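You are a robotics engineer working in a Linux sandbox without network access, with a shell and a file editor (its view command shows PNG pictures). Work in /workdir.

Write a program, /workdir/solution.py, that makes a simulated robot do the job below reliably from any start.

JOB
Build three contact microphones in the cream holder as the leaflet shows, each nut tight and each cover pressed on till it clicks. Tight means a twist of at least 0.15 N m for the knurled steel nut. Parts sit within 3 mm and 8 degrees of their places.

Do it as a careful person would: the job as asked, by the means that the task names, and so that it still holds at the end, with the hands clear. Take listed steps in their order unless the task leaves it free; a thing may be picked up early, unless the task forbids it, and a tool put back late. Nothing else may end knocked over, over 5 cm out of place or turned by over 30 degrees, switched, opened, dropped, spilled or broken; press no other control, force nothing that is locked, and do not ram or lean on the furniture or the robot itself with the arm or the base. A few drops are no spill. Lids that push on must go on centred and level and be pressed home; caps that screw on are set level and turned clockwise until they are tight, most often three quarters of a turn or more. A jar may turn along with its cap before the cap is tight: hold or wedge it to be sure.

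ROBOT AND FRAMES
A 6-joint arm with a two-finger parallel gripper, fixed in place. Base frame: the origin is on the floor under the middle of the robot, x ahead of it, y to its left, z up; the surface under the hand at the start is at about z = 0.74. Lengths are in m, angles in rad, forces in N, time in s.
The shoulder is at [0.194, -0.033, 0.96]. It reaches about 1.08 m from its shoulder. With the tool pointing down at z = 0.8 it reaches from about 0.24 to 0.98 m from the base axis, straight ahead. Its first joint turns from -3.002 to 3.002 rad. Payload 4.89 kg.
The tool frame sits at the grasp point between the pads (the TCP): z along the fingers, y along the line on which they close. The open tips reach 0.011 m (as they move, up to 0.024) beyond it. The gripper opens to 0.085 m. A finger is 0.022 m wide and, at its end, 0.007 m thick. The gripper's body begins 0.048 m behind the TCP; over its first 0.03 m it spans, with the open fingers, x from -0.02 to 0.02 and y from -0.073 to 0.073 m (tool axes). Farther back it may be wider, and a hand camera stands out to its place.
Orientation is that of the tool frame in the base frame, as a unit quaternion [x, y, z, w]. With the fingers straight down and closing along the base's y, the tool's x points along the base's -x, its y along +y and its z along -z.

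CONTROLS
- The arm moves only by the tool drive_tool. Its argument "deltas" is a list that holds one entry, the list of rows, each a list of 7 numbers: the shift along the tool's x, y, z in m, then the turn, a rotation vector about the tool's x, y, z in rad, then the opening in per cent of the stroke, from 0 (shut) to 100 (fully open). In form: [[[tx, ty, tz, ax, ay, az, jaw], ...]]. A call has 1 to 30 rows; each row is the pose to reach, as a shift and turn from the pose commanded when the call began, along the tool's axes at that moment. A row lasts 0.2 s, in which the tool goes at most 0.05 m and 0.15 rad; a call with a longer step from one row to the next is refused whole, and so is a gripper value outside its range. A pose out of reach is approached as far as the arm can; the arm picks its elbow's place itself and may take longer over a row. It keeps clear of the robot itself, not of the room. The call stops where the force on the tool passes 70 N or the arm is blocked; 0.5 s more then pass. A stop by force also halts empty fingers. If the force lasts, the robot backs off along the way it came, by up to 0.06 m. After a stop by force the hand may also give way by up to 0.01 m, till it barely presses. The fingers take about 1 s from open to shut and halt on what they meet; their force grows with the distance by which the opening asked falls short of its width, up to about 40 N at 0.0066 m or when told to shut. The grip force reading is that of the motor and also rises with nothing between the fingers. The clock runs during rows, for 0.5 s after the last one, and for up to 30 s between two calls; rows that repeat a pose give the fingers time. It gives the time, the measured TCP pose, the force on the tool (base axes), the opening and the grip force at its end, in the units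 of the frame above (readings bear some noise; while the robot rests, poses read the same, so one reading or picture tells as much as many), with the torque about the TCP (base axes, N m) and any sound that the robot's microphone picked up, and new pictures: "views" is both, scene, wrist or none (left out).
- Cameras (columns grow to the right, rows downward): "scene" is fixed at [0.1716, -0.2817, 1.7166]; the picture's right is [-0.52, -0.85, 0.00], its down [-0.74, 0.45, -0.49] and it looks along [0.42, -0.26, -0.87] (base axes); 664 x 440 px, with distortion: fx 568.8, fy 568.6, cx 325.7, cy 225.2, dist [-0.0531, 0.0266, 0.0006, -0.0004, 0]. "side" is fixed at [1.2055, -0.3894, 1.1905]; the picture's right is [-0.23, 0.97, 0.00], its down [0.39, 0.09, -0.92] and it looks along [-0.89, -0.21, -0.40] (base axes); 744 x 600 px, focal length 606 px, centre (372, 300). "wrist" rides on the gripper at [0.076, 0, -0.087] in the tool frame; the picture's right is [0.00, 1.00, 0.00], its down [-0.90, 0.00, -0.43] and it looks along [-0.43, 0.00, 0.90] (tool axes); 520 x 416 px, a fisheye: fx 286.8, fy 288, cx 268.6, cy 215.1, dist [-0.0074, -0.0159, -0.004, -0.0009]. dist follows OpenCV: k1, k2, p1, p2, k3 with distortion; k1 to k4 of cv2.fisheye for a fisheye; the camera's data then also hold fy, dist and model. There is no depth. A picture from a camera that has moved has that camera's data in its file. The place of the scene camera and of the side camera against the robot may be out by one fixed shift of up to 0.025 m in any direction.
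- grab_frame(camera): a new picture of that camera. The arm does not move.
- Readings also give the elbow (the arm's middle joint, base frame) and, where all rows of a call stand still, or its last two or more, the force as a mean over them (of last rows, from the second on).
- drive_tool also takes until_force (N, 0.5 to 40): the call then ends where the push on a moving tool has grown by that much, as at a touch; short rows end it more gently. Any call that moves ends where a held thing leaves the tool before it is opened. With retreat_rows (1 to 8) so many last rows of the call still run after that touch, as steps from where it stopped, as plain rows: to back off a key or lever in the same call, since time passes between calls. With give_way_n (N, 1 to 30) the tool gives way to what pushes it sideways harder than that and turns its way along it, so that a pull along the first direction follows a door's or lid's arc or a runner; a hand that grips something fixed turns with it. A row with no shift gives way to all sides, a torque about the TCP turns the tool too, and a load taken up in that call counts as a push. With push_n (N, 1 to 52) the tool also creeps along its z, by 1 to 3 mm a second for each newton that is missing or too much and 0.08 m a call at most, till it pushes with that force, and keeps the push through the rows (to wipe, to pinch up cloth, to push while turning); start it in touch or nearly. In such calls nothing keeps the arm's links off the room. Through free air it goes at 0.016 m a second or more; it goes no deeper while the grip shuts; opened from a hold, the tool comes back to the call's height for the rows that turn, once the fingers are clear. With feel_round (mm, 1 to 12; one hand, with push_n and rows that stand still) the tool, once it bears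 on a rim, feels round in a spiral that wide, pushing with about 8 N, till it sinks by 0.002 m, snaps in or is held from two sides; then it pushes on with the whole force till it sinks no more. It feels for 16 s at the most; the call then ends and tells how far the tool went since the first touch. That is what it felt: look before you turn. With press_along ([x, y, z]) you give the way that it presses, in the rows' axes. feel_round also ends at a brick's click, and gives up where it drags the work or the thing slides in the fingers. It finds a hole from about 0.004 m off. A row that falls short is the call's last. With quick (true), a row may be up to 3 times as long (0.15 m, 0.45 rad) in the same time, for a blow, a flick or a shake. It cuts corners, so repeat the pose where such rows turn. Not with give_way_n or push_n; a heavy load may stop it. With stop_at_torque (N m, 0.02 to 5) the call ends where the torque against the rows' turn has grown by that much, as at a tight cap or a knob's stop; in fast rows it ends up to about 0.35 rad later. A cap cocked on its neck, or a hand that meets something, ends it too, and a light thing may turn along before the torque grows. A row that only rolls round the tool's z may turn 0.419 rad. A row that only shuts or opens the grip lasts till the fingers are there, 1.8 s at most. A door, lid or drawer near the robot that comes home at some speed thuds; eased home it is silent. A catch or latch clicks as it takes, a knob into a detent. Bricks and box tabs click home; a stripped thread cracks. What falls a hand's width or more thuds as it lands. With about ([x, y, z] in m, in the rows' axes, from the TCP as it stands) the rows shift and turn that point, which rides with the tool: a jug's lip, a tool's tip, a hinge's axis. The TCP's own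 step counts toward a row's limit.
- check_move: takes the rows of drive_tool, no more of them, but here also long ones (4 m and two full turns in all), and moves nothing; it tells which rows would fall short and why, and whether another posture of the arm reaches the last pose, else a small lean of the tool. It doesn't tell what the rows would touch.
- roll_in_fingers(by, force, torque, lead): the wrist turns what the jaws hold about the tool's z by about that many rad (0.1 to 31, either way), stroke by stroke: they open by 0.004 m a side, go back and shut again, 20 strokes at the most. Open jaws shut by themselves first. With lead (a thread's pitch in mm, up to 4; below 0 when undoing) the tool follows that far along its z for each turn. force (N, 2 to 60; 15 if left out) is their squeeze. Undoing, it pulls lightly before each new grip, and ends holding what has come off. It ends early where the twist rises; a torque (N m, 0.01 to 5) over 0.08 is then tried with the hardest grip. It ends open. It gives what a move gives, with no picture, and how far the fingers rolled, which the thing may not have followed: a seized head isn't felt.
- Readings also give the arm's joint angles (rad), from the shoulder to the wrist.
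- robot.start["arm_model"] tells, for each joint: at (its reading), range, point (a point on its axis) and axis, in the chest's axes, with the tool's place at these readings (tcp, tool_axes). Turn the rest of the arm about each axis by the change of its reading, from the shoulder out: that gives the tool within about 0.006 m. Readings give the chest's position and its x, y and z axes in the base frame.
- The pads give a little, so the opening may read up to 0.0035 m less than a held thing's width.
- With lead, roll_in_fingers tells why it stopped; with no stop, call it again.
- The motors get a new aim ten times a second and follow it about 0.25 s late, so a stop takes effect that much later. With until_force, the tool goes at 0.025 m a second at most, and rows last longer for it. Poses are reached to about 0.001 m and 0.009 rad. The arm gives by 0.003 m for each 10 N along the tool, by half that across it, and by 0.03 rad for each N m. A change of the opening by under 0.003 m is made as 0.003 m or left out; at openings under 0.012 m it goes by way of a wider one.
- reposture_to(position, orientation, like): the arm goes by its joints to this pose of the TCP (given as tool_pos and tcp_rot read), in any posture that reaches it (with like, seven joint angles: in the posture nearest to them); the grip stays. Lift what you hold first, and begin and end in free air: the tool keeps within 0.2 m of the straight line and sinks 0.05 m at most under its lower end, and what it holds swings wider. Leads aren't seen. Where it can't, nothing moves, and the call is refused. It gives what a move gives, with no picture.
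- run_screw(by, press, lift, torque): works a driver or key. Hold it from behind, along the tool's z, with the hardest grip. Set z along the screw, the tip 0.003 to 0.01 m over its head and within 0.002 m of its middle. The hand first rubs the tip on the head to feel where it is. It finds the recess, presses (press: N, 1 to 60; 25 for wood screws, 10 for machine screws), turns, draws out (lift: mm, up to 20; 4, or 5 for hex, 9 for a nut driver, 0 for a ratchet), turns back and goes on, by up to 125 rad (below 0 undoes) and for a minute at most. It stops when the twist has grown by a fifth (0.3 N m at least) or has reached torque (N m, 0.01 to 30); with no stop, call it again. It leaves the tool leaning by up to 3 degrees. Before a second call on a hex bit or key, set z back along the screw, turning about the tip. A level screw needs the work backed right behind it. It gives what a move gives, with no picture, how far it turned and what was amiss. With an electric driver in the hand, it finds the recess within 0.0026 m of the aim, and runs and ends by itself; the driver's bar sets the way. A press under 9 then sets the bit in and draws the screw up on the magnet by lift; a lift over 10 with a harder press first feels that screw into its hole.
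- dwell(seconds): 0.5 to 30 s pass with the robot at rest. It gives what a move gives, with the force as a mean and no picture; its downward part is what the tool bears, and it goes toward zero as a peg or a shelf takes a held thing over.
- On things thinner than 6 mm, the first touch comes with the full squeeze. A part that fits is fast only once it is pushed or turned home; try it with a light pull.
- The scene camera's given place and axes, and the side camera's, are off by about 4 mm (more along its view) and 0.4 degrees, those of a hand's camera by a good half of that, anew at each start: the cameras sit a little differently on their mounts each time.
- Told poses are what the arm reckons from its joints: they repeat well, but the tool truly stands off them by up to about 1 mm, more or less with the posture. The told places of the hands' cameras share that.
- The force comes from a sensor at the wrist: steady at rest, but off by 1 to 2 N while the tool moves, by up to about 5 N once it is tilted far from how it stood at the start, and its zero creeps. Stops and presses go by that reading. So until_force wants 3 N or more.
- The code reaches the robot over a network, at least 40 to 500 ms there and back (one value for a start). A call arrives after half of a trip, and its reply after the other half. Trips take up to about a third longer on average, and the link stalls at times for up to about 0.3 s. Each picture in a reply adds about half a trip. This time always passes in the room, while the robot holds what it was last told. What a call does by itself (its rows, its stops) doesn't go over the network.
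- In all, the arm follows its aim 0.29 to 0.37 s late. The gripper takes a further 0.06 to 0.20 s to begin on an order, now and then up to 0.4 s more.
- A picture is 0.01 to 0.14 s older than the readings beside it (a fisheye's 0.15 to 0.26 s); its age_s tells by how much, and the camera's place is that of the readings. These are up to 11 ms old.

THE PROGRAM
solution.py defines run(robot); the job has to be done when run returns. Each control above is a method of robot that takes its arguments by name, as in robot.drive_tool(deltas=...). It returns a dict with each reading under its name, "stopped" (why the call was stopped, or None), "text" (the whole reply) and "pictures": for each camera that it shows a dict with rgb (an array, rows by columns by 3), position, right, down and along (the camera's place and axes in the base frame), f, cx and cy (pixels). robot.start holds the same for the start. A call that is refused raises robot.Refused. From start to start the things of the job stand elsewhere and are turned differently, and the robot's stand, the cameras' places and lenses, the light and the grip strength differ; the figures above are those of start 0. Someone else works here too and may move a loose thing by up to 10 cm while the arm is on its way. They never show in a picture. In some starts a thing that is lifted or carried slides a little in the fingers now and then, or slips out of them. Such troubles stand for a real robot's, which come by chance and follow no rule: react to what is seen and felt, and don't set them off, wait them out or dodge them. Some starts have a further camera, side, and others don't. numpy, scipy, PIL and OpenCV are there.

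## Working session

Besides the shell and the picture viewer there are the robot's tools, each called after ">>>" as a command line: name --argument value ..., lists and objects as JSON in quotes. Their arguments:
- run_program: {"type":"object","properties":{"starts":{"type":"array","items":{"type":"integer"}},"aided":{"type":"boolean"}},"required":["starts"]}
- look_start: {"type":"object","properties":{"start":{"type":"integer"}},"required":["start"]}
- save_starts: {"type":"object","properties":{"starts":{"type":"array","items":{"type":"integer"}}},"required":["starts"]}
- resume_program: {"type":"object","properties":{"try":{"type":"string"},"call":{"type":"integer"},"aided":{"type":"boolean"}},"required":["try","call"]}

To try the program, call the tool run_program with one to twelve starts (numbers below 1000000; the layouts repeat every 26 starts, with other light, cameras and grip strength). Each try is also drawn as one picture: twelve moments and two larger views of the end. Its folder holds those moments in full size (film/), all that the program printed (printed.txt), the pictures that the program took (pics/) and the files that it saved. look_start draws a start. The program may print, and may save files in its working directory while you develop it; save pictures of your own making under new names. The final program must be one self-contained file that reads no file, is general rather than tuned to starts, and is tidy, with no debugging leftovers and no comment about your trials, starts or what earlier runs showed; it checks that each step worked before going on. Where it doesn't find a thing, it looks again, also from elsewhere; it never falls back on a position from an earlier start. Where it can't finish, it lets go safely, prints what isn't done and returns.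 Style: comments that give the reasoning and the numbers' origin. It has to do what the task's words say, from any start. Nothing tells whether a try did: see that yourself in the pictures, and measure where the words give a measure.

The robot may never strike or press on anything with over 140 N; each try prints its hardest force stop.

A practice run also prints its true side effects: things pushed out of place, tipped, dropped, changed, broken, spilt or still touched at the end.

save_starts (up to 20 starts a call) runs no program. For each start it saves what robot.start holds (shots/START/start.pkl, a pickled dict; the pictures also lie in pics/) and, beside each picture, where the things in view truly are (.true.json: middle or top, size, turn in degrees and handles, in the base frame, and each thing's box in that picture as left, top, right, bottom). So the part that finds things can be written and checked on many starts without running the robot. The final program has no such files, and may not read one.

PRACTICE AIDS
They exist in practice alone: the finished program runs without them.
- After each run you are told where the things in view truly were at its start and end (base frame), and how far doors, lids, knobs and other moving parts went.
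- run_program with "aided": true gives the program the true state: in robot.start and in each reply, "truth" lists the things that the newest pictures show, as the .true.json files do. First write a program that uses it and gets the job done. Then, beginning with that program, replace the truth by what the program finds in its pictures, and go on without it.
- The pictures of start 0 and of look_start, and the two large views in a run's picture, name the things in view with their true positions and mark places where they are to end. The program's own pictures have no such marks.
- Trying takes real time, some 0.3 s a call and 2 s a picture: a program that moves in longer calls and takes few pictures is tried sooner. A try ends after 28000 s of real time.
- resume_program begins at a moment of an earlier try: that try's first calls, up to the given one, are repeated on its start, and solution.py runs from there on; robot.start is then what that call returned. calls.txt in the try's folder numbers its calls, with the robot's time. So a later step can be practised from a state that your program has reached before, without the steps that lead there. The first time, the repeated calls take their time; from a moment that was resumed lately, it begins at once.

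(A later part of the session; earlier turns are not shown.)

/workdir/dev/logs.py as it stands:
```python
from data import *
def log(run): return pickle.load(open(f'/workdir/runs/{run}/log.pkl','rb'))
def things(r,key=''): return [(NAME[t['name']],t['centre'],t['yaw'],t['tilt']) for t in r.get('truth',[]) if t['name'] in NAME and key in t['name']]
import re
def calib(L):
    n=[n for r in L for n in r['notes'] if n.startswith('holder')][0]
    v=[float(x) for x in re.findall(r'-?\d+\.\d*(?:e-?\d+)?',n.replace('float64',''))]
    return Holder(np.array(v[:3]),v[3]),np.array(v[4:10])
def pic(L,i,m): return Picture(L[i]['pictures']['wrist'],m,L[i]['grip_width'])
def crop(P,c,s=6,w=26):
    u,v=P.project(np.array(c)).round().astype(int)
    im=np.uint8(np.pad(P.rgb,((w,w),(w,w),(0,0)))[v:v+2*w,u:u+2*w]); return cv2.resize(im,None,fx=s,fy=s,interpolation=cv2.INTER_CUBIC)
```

```bash
cd /workdir; ls; wc -l src/*.py; ./py dev/summary.py 020 | head -120
```

```text
__pycache__
build.sh
dev
final.sh
pics
py
runs
shots
solution.py
src
src_v1
src_v2
start0
tmp
  101 src/10_head.py
  216 src/20_arm.py
  129 src/30_picture.py
   94 src/40_holder.py
  248 src/50_parts.py
   65 src/60_plan.py
  664 src/70_job.py
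 1517 total
020_start27 All three microphones are built. t=900 min look 0.0 seen 0.67 check 0.55 caught [3.5] tw [0.33, 0.3, 0.3] [6.06, 5.98, 6.01] push [24.0, 13.8, 25.7]
     15:parts 15  | 276:parts 3  | 321:slide -0.49
020_start28 All three microphones are built. t=815 min look 0.69 seen 0.59 check 0.54 caught [] tw [0.24, 0.28, 0.26] [5.99, 6.01, 6.03] push [14.1, 25.7, 21.2]
     15:parts 15  | 78:slide 0.79 | 306:slide 0.94
020_start30 All three microphones are built. t=886 min look 0.84 seen 0.64 check 0.55 caught [] tw [0.32, 0.31, 0.31] [6.01, 6.03, 6.1] push [24.5, 15.3, 18.4]
     15:parts 15  | 29:again 0.0293  | 36:parts 14  | 68:slide -2.95 | 87:again 0.0187  | 94:parts 9  | 95:hole 3.41 3.59 | 317:slide 0.72
020_start34 All three microphones are built. t=830 min look 0.83 seen 0.7 check 0.53 caught [] tw [0.31, 0.28, 0.3] [5.99, 6.02, 6.06] push [18.6, 15.4, 14.4]
     15:parts 15  | 259:slide -0.82
020_start41 All three microphones are built. t=776 min look 0.79 seen 0.64 check 0.66 caught [4.0] tw [0.32, 0.33, 0.32] [6.0, 6.01, 5.99] push [15.0, 23.2, 14.4]
     15:parts 15  | 40:again 0.0293  | 47:parts 13  | 88:slide -0.43
020_start55 All three microphones are built. t=1139 min look 0.67 seen 0.56 check 0.61 caught [] tw [0.3, 0.25, 0.04, 0.01, 0.25] [5.99, 6.04, 5.42, 5.62, 5.76] push [17.2, 25.1, 20.6]
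     15:parts 15  | 15:fetch black weight  | 30:parts 15  | 31:hole 3.36 3.55
020_start59 Stopped: a black weight could not be found or stood up again. Not fitted: black weight (bl t=526 min look 0.7 seen 0.65 check 0.5 caught [] tw [] [] push []
     15:parts 15  | 29:slide -0.43 | 76:parts 9  | 83:parts 9  | 90:parts 9  | 97:parts 9  | 104:parts 9  | 111:parts 9  | 118:parts 9  | 125:parts 9  | 132:parts 10  | 139:parts 9  | 146:parts 9  | 153:parts 9  | 160:parts 9  | 167:parts 9 
020_start62 All three microphones are built. t=1075 min look 0.58 seen 0.57 check 0.55 caught [4.7, 2.2] tw [0.3, 0.3, 0.31] [6.0, 6.0, 6.07] push [13.4, 17.1, 16.4]
     15:parts 15  | 15:fetch foot  | 32:parts 15  | 404:slide -0.7 | 426:slide -1.78 | 449:slide -0.61
020_start68 All three microphones are built. t=945 min look 0.0 seen 0.66 check 0.62 caught [] tw [0.27, 0.33, 0.27] [5.99, 6.14, 6.17] push [23.1, 17.0, 23.4]
     15:parts 15  | 32:parts 14 
020_start81 Stopped: a black weight could not be found or stood up again. Not fitted: black weight (bl t=717 min look 0.55 seen 0.57 check 0.66 caught [2.1] tw [] [] push []
     15:parts 15  | 15:fetch black weight  | 27:parts 15  | 28:hole 3.39 3.44 | 28:fetch black weight  | 43:parts 15  | 44:hole 3.36 3.48 | 94:again 0.0195  | 101:parts 10  | 102:hole 3.32 3.58 | 114:slide -1.94 | 125:parts 9  | 132:parts 9  | 139:parts 9  | 139:tip black weight True None 0 | 146:parts 9  | 153:parts 9  | 160:parts 9  | 167:parts 9  | 174:parts 9  | 181:parts 9  | 188:parts 9  | 195:parts 9  | 202:parts 9  | 209:parts 9  | 216:parts 9  | 216:tip black weight True None 0
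020_start88 All three microphones are built. t=1327 min look 0.58 seen 0.5 check 0.54 caught [3.9, 3.1] tw [0.36, 0.32, 0.27] [5.98, 5.98, 6.11] push [24.8, 24.5, 11.7]
     15:parts 15  | 15:fetch foot  | 29:parts 15  | 29:fetch foot  | 43:parts 15  | 43:fetch foot  | 57:parts 15  | 57:fetch foot  | 71:parts 15  | 71:fetch foot  | 87:parts 15  | 169:slide -0.88
020_start107 All three microphones are built. t=1277 min look 0.64 seen 0.6 check 0.6 caught [4.1, 3.7, 2.8, 3.1] tw [0.3, 0.29, 0.02, 0.29] [6.0, 6.0, 5.97, 6.0] push [4.9, 4.2, 20.9, 27.0, 19.9]
     15:parts 15  | 15:fetch black weight  | 30:parts 14  | 37:parts 15  | 44:parts 14  | 51:parts 15  | 52:hole 3.34 3.46 | 57:slide -2.13 | 115:slide -2.06 | 489:slide -0.4
```

```bash
cd /workdir; tail -40 runs/020_start81/trace.txt | cut -c1-220; echo ------; tail -40 runs/020_start59/trace.txt | cut -c1-220
```

```text
132 402.3 recover None
139 427.9 parts 9 []
139 427.9  lying [([0.748, -0.796, 0.74], 0, 0.22), ([0.603, -0.757, 0.74], 94, 0.28), ([0.851, -0.636, 0.74], 69, 0.49), ([0.747, -0.563, 0.74], 3, 0.14), ([0.77, -0.575, 0.74], 21, 0.0)]
139 427.9 recover Part(name='black weight', at=array([ 0.8509, -0.6357,  0.7396]), yaw=np.float64(1.2053238298159148), lying=True, upturned=False, score=np.float64(0.48598130841121495))
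139 427.9 tip black weight True None 0
146 453.2 parts 9 []
146 453.2  lying [([0.75, -0.521, 0.74], -3, 0.06), ([0.784, -0.519, 0.74], 51, 0.0), ([0.866, -0.679, 0.74], -60, 0.15), ([0.751, -0.569, 0.74], 79, 0.06), ([0.871, -0.504, 0.74], 86, 0.36)]
146 453.2 recover None
153 478.2 parts 9 []
153 478.2  lying [([0.601, -0.753, 0.74], 89, 0.28), ([0.87, -0.672, 0.74], 4, 0.14), ([0.806, -0.582, 0.74], 80, 0.2), ([0.802, -0.617, 0.74], 58, 0.22), ([0.827, -0.576, 0.74], 88, 0.18)]
153 478.2 recover None
160 503.8 parts 9 []
160 503.8  lying [([0.872, -0.665, 0.74], 78, 0.25), ([0.746, -0.531, 0.74], -9, 0.01), ([0.764, -0.565, 0.74], -9, 0.0), ([0.865, -0.681, 0.74], -28, 0.1), ([0.784, -0.559, 0.74], 6, 0.0)]
160 503.8 recover None
167 528.3 parts 9 [('nut', [0.467, -0.631], 0.7)]
167 528.3  lying [([0.674, -0.521, 0.74], 111, 0.0), ([0.646, -0.527, 0.74], 141, 0.0), ([0.603, -0.758, 0.74], 94, 0.29), ([0.576, -0.755, 0.74], 107, 0.32), ([0.746, -0.832, 0.74], 181, 0.18)]
167 528.3 recover None
174 553.9 parts 9 []
174 553.9  lying [([0.602, -0.755, 0.74], 106, 0.27), ([0.748, -0.644, 0.74], -3, 0.23), ([0.411, -0.757, 0.74], 116, 0.27), ([0.865, -0.507, 0.74], -3, 0.18), ([0.438, -0.754, 0.74], 73, 0.28)]
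174 553.9 recover None
181 579.8 parts 9 []
181 579.8  lying [([0.866, -0.679, 0.74], -61, 0.15), ([0.868, -0.513, 0.74], 66, 0.0), ([0.75, -0.789, 0.74], 166, 0.17), ([0.521, -0.755, 0.74], 109, 0.26), ([0.599, -0.754, 0.74], 82, 0.28)]
181 579.8 recover None
188 604.3 parts 9 []
188 604.3  lying [([0.78, -0.563, 0.74], 21, 0.0), ([0.753, -0.565, 0.74], 89, 0.04), ([0.846, -0.773, 0.74], -9, 0.0), ([0.749, -0.757, 0.74], -9, 0.22), ([0.603, -0.756, 0.74], 104, 0.28)]
188 604.3 recover None
195 630.0 parts 9 []
195 630.0  lying [([0.75, -0.571, 0.74], -2, 0.05), ([0.751, -0.53, 0.74], 7, 0.02), ([0.85, -0.767, 0.74], 36, 0.0), ([0.784, -0.561, 0.74], 111, 0.0), ([0.411, -0.756, 0.74], 86, 0.25)]
195 630.0 recover None
202 654.6 parts 9 []
202 654.6  lying [([0.867, -0.678, 0.74], -5, 0.09), ([0.752, -0.528, 0.74], 215, 0.06), ([0.79, -0.557, 0.74], 21, 0.0), ([0.749, -0.753, 0.74], 12, 0.16), ([0.846, -0.569, 0.74], -9, 0.0)]
202 654.6 recover None
209 679.6 parts 9 []
209 679.6  lying [([0.748, -0.786, 0.74], 176, 0.31), ([0.603, -0.757, 0.74], 93, 0.3), ([0.411, -0.757, 0.74], 119, 0.26), ([0.47, -0.755, 0.74], 103, 0.19), ([0.438, -0.754, 0.74], 74, 0.29)]
209 679.6 recover None
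216 705.1 parts 9 []
216 705.1  lying [([0.751, -0.527, 0.74], 173, 0.03), ([0.802, -0.545, 0.74], -9, 0.0), ([0.751, -0.574, 0.74], -4, 0.05), ([0.557, -0.756, 0.74], 107, 0.25), ([0.833, -0.58, 0.74], 69, 0.51)]
216 705.1 recover Part(name='black weight', at=array([ 0.8329, -0.5797,  0.7396]), yaw=np.float64(1.198036746220986), lying=True, upturned=False, score=np.float64(0.5098039215686274))
216 705.1 tip black weight True None 0
216 705.1 Stopped: a black weight could not be found or stood up again. Not fitted: black weight (blue pocket), purple weight (yellow pocket), brass weight (red pocket), nut (blue pocket), nut (yellow pocket), nut (red p
------
83 238.1 parts 9 []
83 238.1  lying [([0.496, -0.883, 0.74], 134, 0.25), ([0.266, -0.782, 0.74], 106, 0.29), ([0.655, -0.858, 0.74], 28, 0.41), ([0.455, -0.754, 0.74], 114, 0.33), ([0.555, -0.756, 0.74], 102, 0.25)]
83 238.1 recover None
90 260.7 parts 9 []
90 260.7  lying [([0.257, -0.779, 0.74], 64, 0.18), ([0.502, -0.883, 0.74], 77, 0.24), ([0.65, -0.857, 0.74], 92, 0.27), ([0.485, -0.753, 0.74], 76, 0.25), ([0.53, -0.756, 0.74], 74, 0.29)]
90 260.7 recover None
97 284.2 parts 9 []
97 284.2  lying [([0.259, -0.771, 0.74], 8, 0.28), ([0.489, -0.877, 0.74], 90, 0.25), ([0.555, -0.756, 0.74], 99, 0.3), ([0.362, -0.757, 0.74], 90, 0.22), ([0.648, -0.851, 0.74], 63, 0.25)]
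97 284.2 recover None
104 306.2 parts 9 []
104 306.2  lying [([0.501, -0.884, 0.74], 113, 0.24), ([0.262, -0.781, 0.74], 90, 0.2), ([0.654, -0.856, 0.74], 32, 0.25), ([0.555, -0.757, 0.74], 101, 0.24), ([0.539, -0.755, 0.74], 109, 0.24)]
104 306.2 recover None
111 328.8 parts 9 []
111 328.8  lying [([0.259, -0.779, 0.74], 79, 0.21), ([0.497, -0.884, 0.74], 86, 0.29), ([0.555, -0.757, 0.74], 71, 0.21), ([0.364, -0.757, 0.74], 88, 0.23), ([0.654, -0.858, 0.74], 29, 0.33)]
111 328.8 recover None
118 351.7 parts 9 []
118 351.7  lying [([0.505, -0.882, 0.74], 75, 0.27), ([0.266, -0.782, 0.74], 104, 0.26), ([0.65, -0.858, 0.74], 102, 0.36), ([0.555, -0.756, 0.74], 106, 0.22), ([0.428, -0.756, 0.74], 104, 0.18)]
118 351.7 recover None
125 374.9 parts 9 []
125 374.9  lying [([0.254, -0.773, 0.74], 33, 0.17), ([0.499, -0.883, 0.74], 80, 0.24), ([0.656, -0.859, 0.74], 25, 0.31), ([0.552, -0.753, 0.74], 88, 0.25), ([0.462, -0.751, 0.74], 80, 0.26)]
125 374.9 recover None
132 399.1 parts 10 [('nut', [0.259, -0.94], 0.69)]
132 399.1  lying [([0.259, -0.771, 0.74], 5, 0.25), ([0.489, -0.877, 0.74], 98, 0.25), ([0.362, -0.756, 0.74], 94, 0.23), ([0.549, -0.753, 0.74], 71, 0.22), ([0.655, -0.858, 0.74], 34, 0.29)]
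132 399.1 recover None
139 421.8 parts 9 []
139 421.8  lying [([0.501, -0.882, 0.74], 64, 0.23), ([0.262, -0.778, 0.74], 81, 0.22), ([0.649, -0.856, 0.74], 92, 0.29), ([0.555, -0.757, 0.74], 104, 0.27), ([0.7, -0.549, 0.74], 173, 0.3)]
139 421.8 recover None
146 445.0 parts 9 []
146 445.0  lying [([0.249, -0.774, 0.74], 30, 0.22), ([0.494, -0.884, 0.74], 84, 0.3), ([0.655, -0.858, 0.74], 21, 0.3), ([0.555, -0.757, 0.74], 95, 0.25), ([0.361, -0.756, 0.74], 100, 0.24)]
146 445.0 recover None
153 468.0 parts 9 []
153 468.0  lying [([0.488, -0.877, 0.74], 97, 0.28), ([0.266, -0.782, 0.74], 104, 0.24), ([0.65, -0.858, 0.74], 105, 0.38), ([0.555, -0.758, 0.74], 96, 0.23), ([0.454, -0.754, 0.74], 117, 0.3)]
153 468.0 recover None
160 491.2 parts 9 []
160 491.2  lying [([0.254, -0.777, 0.74], 53, 0.18), ([0.498, -0.882, 0.74], 63, 0.26), ([0.656, -0.859, 0.74], 26, 0.3), ([0.554, -0.757, 0.74], 102, 0.23), ([0.484, -0.753, 0.74], 73, 0.26)]
160 491.2 recover None
167 515.9 parts 9 []
167 515.9  lying [([0.489, -0.876, 0.74], 98, 0.22), ([0.264, -0.784, 0.74], 71, 0.22), ([0.363, -0.756, 0.74], 99, 0.22), ([0.555, -0.756, 0.74], 98, 0.24), ([0.656, -0.858, 0.74], 31, 0.26)]
167 515.9 recover None
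167 515.9 Stopped: a black weight could not be found or stood up again. Not fitted: black weight (blue pocket), purple weight (yellow pocket), brass weight (red pocket), nut (blue pocket), nut (yellow pocket), nut (red p
```

```bash
cd /workdir; cat src/10_head.py src/20_arm.py
```

```text
"""Build three contact microphones in the cream holder.

The leaflet's steps: a foot into each pocket, a piezo washer on each stud, the weights (black at
the blue label, purple at the yellow, brass at the red), a nut on each stud, and the covers by
the colours of the labels.

The holder is the calibration target for the hand camera. Every part is then found by fitting
its edges in that camera's pictures, looked at again before it is gripped and while it is held,
set down by touch, and checked in a last picture. Lengths are in m, angles in rad.
"""
from collections import namedtuple
from contextlib import suppress
from functools import lru_cache
from itertools import cycle

import cv2
import numpy as np
from scipy.optimize import least_squares
from scipy.spatial.transform import Rotation

MM = 1e-3
DEG = np.pi / 180
UP = np.array([0.0, 0.0, 1.0])
TABLE_Z = 0.74                   # as the job tells it; a touch gives the exact height

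# The holder, in its own frame: origin on the table under the middle pocket, x from the blue
# pocket to the red one, y towards the labels. Measured by triangulation with the hand camera.
PITCH = 72 * MM
PLATE = (107.4 * MM, -31.5 * MM, 46.0 * MM)      # half length, back edge, front edge
LABEL = (14 * MM, 30.8 * MM, 42.8 * MM)          # the same for a label
TAB = 19 * MM                                    # the tabs for its screws stand out from the ends
PLATE_TOP = 10 * MM                              # also the floor of the pockets
LABEL_TOP = 10.4 * MM
RIM_TOP = 16 * MM
POCKETS = ("blue", "yellow", "red")

# The parts, measured the same way. A foot is a hexagon, a round boss on it, and the stud.
HEX_FLAT, HEX_TOP = 16 * MM, 16 * MM             # middle to flat, height
HEX_CORNER = HEX_FLAT / np.cos(30 * DEG)
BOSS_RADIUS, BOSS_TOP = 13 * MM, 22 * MM
STUD_RADIUS, STUD_TOP = 2.5 * MM, 48 * MM
HOLE_RADIUS = 3.05 * MM                          # on top; a ring's hole widens towards its underside
MOUTH_RADIUS = 14.2 * MM                         # of a cover
THREAD = 1 * MM                                  # the stud's pitch
NUT_REST = 46 * MM                               # a nut comes to rest on the thread at this height
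NUT_TURNS = 6                                    # from there down to the weight, at 40 mm
COVER_REST = 1.2 * MM                            # a cover rests this far above its seat, till it clicks
HOME = 1.2 * MM                                  # a part that is caught on an edge is 2 mm or more too high

# The job asks for 0.15 N m. A nut counts as tight from 0.05 more, as the readings scatter by 0.02.
TIGHT = 0.20
AIMED_TWIST = 0.26

# middle: the height of the middle of the part's body, a foot's stud not counted.
# seat: the height of the part's underside over the pocket's floor once it is home.
# hold: the height of the fingertips over that underside. They clear the table under a ring by
# 1.5 mm and the pocket's rim round a foot by 2 mm, and leave a cover's mouth free.
# top, side: the colours of the part, typical of the hand camera.
Kind = namedtuple("Kind", "shape radius height middle seat hold top side")
KINDS = {name: Kind(shape, *np.multiply(sizes, MM), top, side) for name, shape, sizes, top, side in (
    ("foot", "foot", (16.0, 48, 11, 0, 8), (155, 158, 158), (45, 70, 58)),
    ("piezo washer", "ring", (11.2, 8, 4, 22, 1.5), (225, 158, 170), (87, 63, 63)),
    ("black weight", "ring", (11.2, 10, 5, 30, 1.5), (42, 46, 48), (7, 17, 12)),
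    ("purple weight", "ring", (11.2, 10, 5, 30, 1.5), (118, 85, 192), (36, 30, 70)),
    ("brass weight", "ring", (11.2, 10, 5, 30, 1.5), (178, 145, 62), (61, 65, 16)),
    ("nut", "ring", (12.05, 9, 4.5, 40, 1.5), (155, 158, 158), (45, 70, 58)),
    ("blue cover", "cover", (16.3, 38, 19, 16, 12), (78, 124, 220), (34, 74, 130)),
    ("yellow cover", "cover", (16.3, 38, 19, 16, 12), (235, 213, 75), (150, 134, 27)),
    ("red cover", "cover", (16.3, 38, 19, 16, 12), (212, 75, 70), (133, 47, 36)),
)}

# The leaflet's steps 2 to 6, each for the blue, the yellow and the red pocket.
STEPS = (
    ("foot",) * 3,
    ("piezo washer",) * 3,
    ("black weight", "purple weight", "brass weight"),
    ("nut",) * 3,
    ("blue cover", "yellow cover", "red cover"),
)


class Trouble(Exception):
    """A step did not work, and trying it again has not helped."""


class Slipped(Trouble):
    """The held part has left the fingers."""


def turn(axis, angle):
    return Rotation.from_rotvec(np.multiply(axis, angle)).as_matrix()


def wrap(angle, period=2 * np.pi):
    return (angle + period / 2) % period - period / 2


def unit(v):
    return v / np.maximum(np.linalg.norm(v, axis=-1, keepdims=True), 1e-12)


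# ------------------------------------------------------------------------------------ the arm

STROKE = 85 * MM
# The hand camera in the tool frame, as the robot tells it: it looks 25.5 degrees towards the fingers.
CAMERA_AT = np.array([75.7, 0.0, -87.1]) * MM
CAMERA_AXES = turn((0, 1, 0), -25.5 * DEG) @ turn(UP, 90 * DEG)


class Pose(namedtuple("Pose", "at yaw lean")):
    """A pose of the tool whose fingers close along a level line.

    yaw is the bearing of the camera's side of the hand; lean tips the wrist towards that side.
    A part that is set down with the lean that it was taken with stays upright.
    """

    @property
    def axes(self):
        return turn(UP, self.yaw) @ turn((0, 1, 0), self.lean) @ np.diag([1.0, -1.0, -1.0])

    def moved(self, by):
        return self._replace(at=self.at + by)


def fingertip(opening):
    """How far the tips stand beyond the TCP: 11 mm open, 24 mm shut, on an arc of 57 mm."""
    return np.sqrt(0.0572 ** 2 - (opening / 2 - 0.0055) ** 2) - 0.0328


def hand_boxes(opening):
    """Boxes (low corner, high corner) in the tool frame that enclose fingers, body and camera."""
    gap, tip = opening / 2, fingertip(opening)
    boxes = [((-40 * MM, -45 * MM, -150 * MM), (40 * MM, 45 * MM, -62 * MM)),
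             ((-20 * MM, -70 * MM, -90 * MM), (20 * MM, 70 * MM, -45 * MM)),
             ((55 * MM, -22 * MM, -125 * MM), (108 * MM, 22 * MM, -77 * MM))]
    # A finger thickens from its pad to its knuckle: half width, thickness, span above the tip.
    for half, thick, low, high in np.array([(11, 8, 0, 15), (11, 17, 15, 38), (20, 32, 38, 70)]) * MM:
        boxes.append(((-half, gap, tip - high), (half, gap + thick, tip - low)))
        boxes.append(((-half, -gap - thick, tip - high), (half, -gap, tip - low)))
    return np.array(boxes)


class Reach:
    """Closed-form kinematics of the arm, with the lengths taken from the robot's own model."""

    MIN_BEND = 0.28      # an elbow straighter than this moves too coarsely for fine work
    PASSING_BEND = 0.1   # enough for a pose that the hand only passes through
    MAX_ROLL = 2.95      # the last joint ends at 3.054
    MIN_WRIST = 0.13     # the wrist is 0.06 in radius and has to pass over the tallest parts

    def __init__(self, start):
        model = start["arm_model"]
        point = np.array(model["point"]) + start["chest position"]
        across, along = np.array(model["axis"][1]), np.array(model["axis"][6])
        tcp = np.array(model["tcp"]) + start["chest position"]

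        def span(a, b, *axes):
            v = b - a
            return np.linalg.norm(v - sum(axis * (v @ axis) for axis in axes))

        self.shoulder = point[0]
        self.offset = (point[6] - point[0]) @ across
        self.upper = span(point[1], point[3], across)
        self.fore = span(point[3], point[4], across)
        self.wrist = span(point[4], point[6], across, along)
        self.tool = (tcp - point[5]) @ along

    def joints(self, pose):
        """The bearing of the arm's plane, the elbow's bend (0 if the pose is too far off), the
        last joint's angle, and the height of the forearm's end."""
        axes = pose.axes
        centre = pose.at - self.tool * axes[:, 2] - self.shoulder
        radius = max(np.hypot(*centre[:2]), self.offset)
        bearing = np.arctan2(centre[1], centre[0]) - np.arcsin(self.offset / radius)
        across = np.array([-np.sin(bearing), np.cos(bearing), 0.0])
        out = unit(np.cross(axes[:, 2], across))
        end = centre - self.wrist * out - self.offset * across
        bend = (end @ end - self.upper ** 2 - self.fore ** 2) / (2 * self.upper * self.fore)
        roll = np.arctan2(out @ axes[:, 1], -out @ axes[:, 0])
        return bearing, np.arccos(np.clip(bend, -1, 1)), roll, self.shoulder[2] + end[2]

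    def allows(self, pose, min_bend=MIN_BEND):
        _, bend, roll, height = self.joints(pose)
        return bend >= min_bend and abs(roll) <= self.MAX_ROLL and height >= TABLE_Z + self.MIN_WRIST

    def unwound(self, pose):
        """The same pose, with the yaw counted so that blending two yaws keeps off the joint's end."""
        bearing, _, roll, _ = self.joints(pose)
        near = bearing + np.pi - roll
        return pose._replace(yaw=near + wrap(pose.yaw - near))


class Arm:
    """Drives the tool through Poses.

    Rows count from the commanded pose, which the robot does not tell and from which the measured
    one scatters. So the commanded pose, the aim, is reckoned here and checked in free air.
    """

    SCATTER = np.diag([0.4 * MM] * 3 + [0.004] * 3) ** 2

    def __init__(self, robot):
        self.robot = robot
        self.reach = Reach(robot.start)
        self.reading = robot.start
        self.opening = STROKE
        self.clicks = 0                      # how many have been heard
        self.offset, self.offsets = np.zeros(3), 0
        self.aim_at, self.aim_axes = self.at, self.axes
        self.doubt = self.SCATTER.copy()     # covariance of the aim's error: shift, then turn

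    @property
    def at(self):
        return self.reading["tool_pos"] + self.offset

    @property
    def axes(self):
        return Rotation.from_quat(self.reading["tcp_rot"]).as_matrix()

    @property
    def force(self):
        return np.array(self.reading["force"])

    @property
    def twist(self):
        """The torque about the upright."""
        return self.reading["wrist_torque"][2]

    @property
    def width(self):
        return self.reading["grip_width"]

    @property
    def presses(self):
        """Whether the fingers bear on something: a grip reads 16 N or more, open fingers next to nothing."""
        return self.reading["grasp_force"] > 6

    @property
    def pose(self):
        """The commanded pose."""
        x, y, z = self.aim_axes.T
        yaw = np.arctan2(y[0], -y[1])
        return self.reach.unwound(Pose(self.aim_at, yaw, np.arctan2(-x[2], -z[2])))

    def path(self, poses, step):
        """Poses one row apart that lead from the commanded pose through the given ones."""
        path, last = [], self.pose
        for pose in map(self.reach.unwound, poses):
            swing = np.hypot(pose.yaw - last.yaw, pose.lean - last.lean)
            # A row may turn 0.15 rad, or 0.419 if it is a pure roll.
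            shift = np.linalg.norm(pose.at - last.at)
            rolls = max(abs(pose.lean), abs(last.lean)) < 1e-6 and shift < 2 * MM
            count = max(1, int(np.ceil(max(shift / step, swing / (0.4 if rolls else 0.135)))))
            path += [Pose(*(a + (b - a) * (k + 1) / count for a, b in zip(last, pose)))
                     for k in range(count)]
            last = pose
        return path

    def drive(self, path, views="none", **options):
        """One call of drive_tool. Returns why it was stopped, or None."""
        rows, spin = [], np.zeros(3)
        for pose in path:
            vector = Rotation.from_matrix(self.aim_axes.T @ pose.axes).as_rotvec()
            # Past half a turn the vector flips; keep it going the same way round.
            spin = min(vector, vector - 2 * np.pi * unit(vector), key=lambda v: np.linalg.norm(v - spin))
            shift = self.aim_axes.T @ (pose.at - self.aim_at)
            rows.append([*map(float, shift), *map(float, spin), 100 * self.opening / STROKE])
        self.reading = self.robot.drive_tool(deltas=[rows], views=views, **options)
        stopped = self.reading["stopped"]
        if not stopped and "out of reach" in self.reading["text"]:
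            stopped = "a pose is out of reach"
        self.clicks += "snap" in str(self.reading.get("heard"))
        before, way = self.aim_at, unit(path[-1].at - self.aim_at)
        if not stopped:
            self.aim_at, self.aim_axes = path[-1].at, path[-1].axes
        elif "row's line" in stopped:
            self.aim_at = before + way * ((self.at - before) @ way)
            self.doubt[:3, :3] += np.outer(way, way) * (0.5 * MM) ** 2
        else:
            self.aim_at, self.aim_axes, self.doubt = self.at, self.axes, 100 * self.SCATTER
        # An error in the aim's turn grows into one of place along the way.
        growth = np.eye(6)
        growth[:3, 3:] = np.cross(self.aim_at - before, np.eye(3))
        self.doubt = growth @ self.doubt @ growth.T
        return stopped

    def check_aim(self):
        """With nothing touching the hand, draw the aim towards the measured pose: a Kalman step."""
        error = np.r_[self.at - self.aim_at, Rotation.from_matrix(self.axes @ self.aim_axes.T).as_rotvec()]
        self.doubt += 0.01 * self.SCATTER
        gain = self.doubt @ np.linalg.inv(self.doubt + self.SCATTER)
        shift, spin = np.split(gain @ error, 2)
        self.aim_at, self.aim_axes = self.aim_at + shift, turn(spin, 1) @ self.aim_axes
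        self.doubt -= gain @ self.doubt

    def agree_with(self, at):
        """The readings stand off the hand camera's told places by a steady 0.5 mm or so, as much
        as the parts have play. A running mean of that offset brings them into the camera's frame."""
        self.offsets += 1
        change = (at - self.at) / min(self.offsets, 10)
        self.offset, self.aim_at = self.offset + change, self.aim_at + change

    def move(self, *poses, step=45 * MM, rest=0, views="none", **options):
        """Go through the poses and stand still for rest rows. Returns why it stopped, or None."""
        path, stopped = self.path(poses, step), None
        path += path[-1:] * rest
        while path and not stopped:
            # A call may have 30 rows; 22 keep its leaning rows within half a turn.
            part, path = path[:22], path[22:]
            stopped = self.drive(part, "none" if path else views, **options)
        return stopped

    def grip(self, opening, **options):
        self.opening = float(np.clip(opening, 0, STROKE))
        self.drive([self.pose], **options)
```

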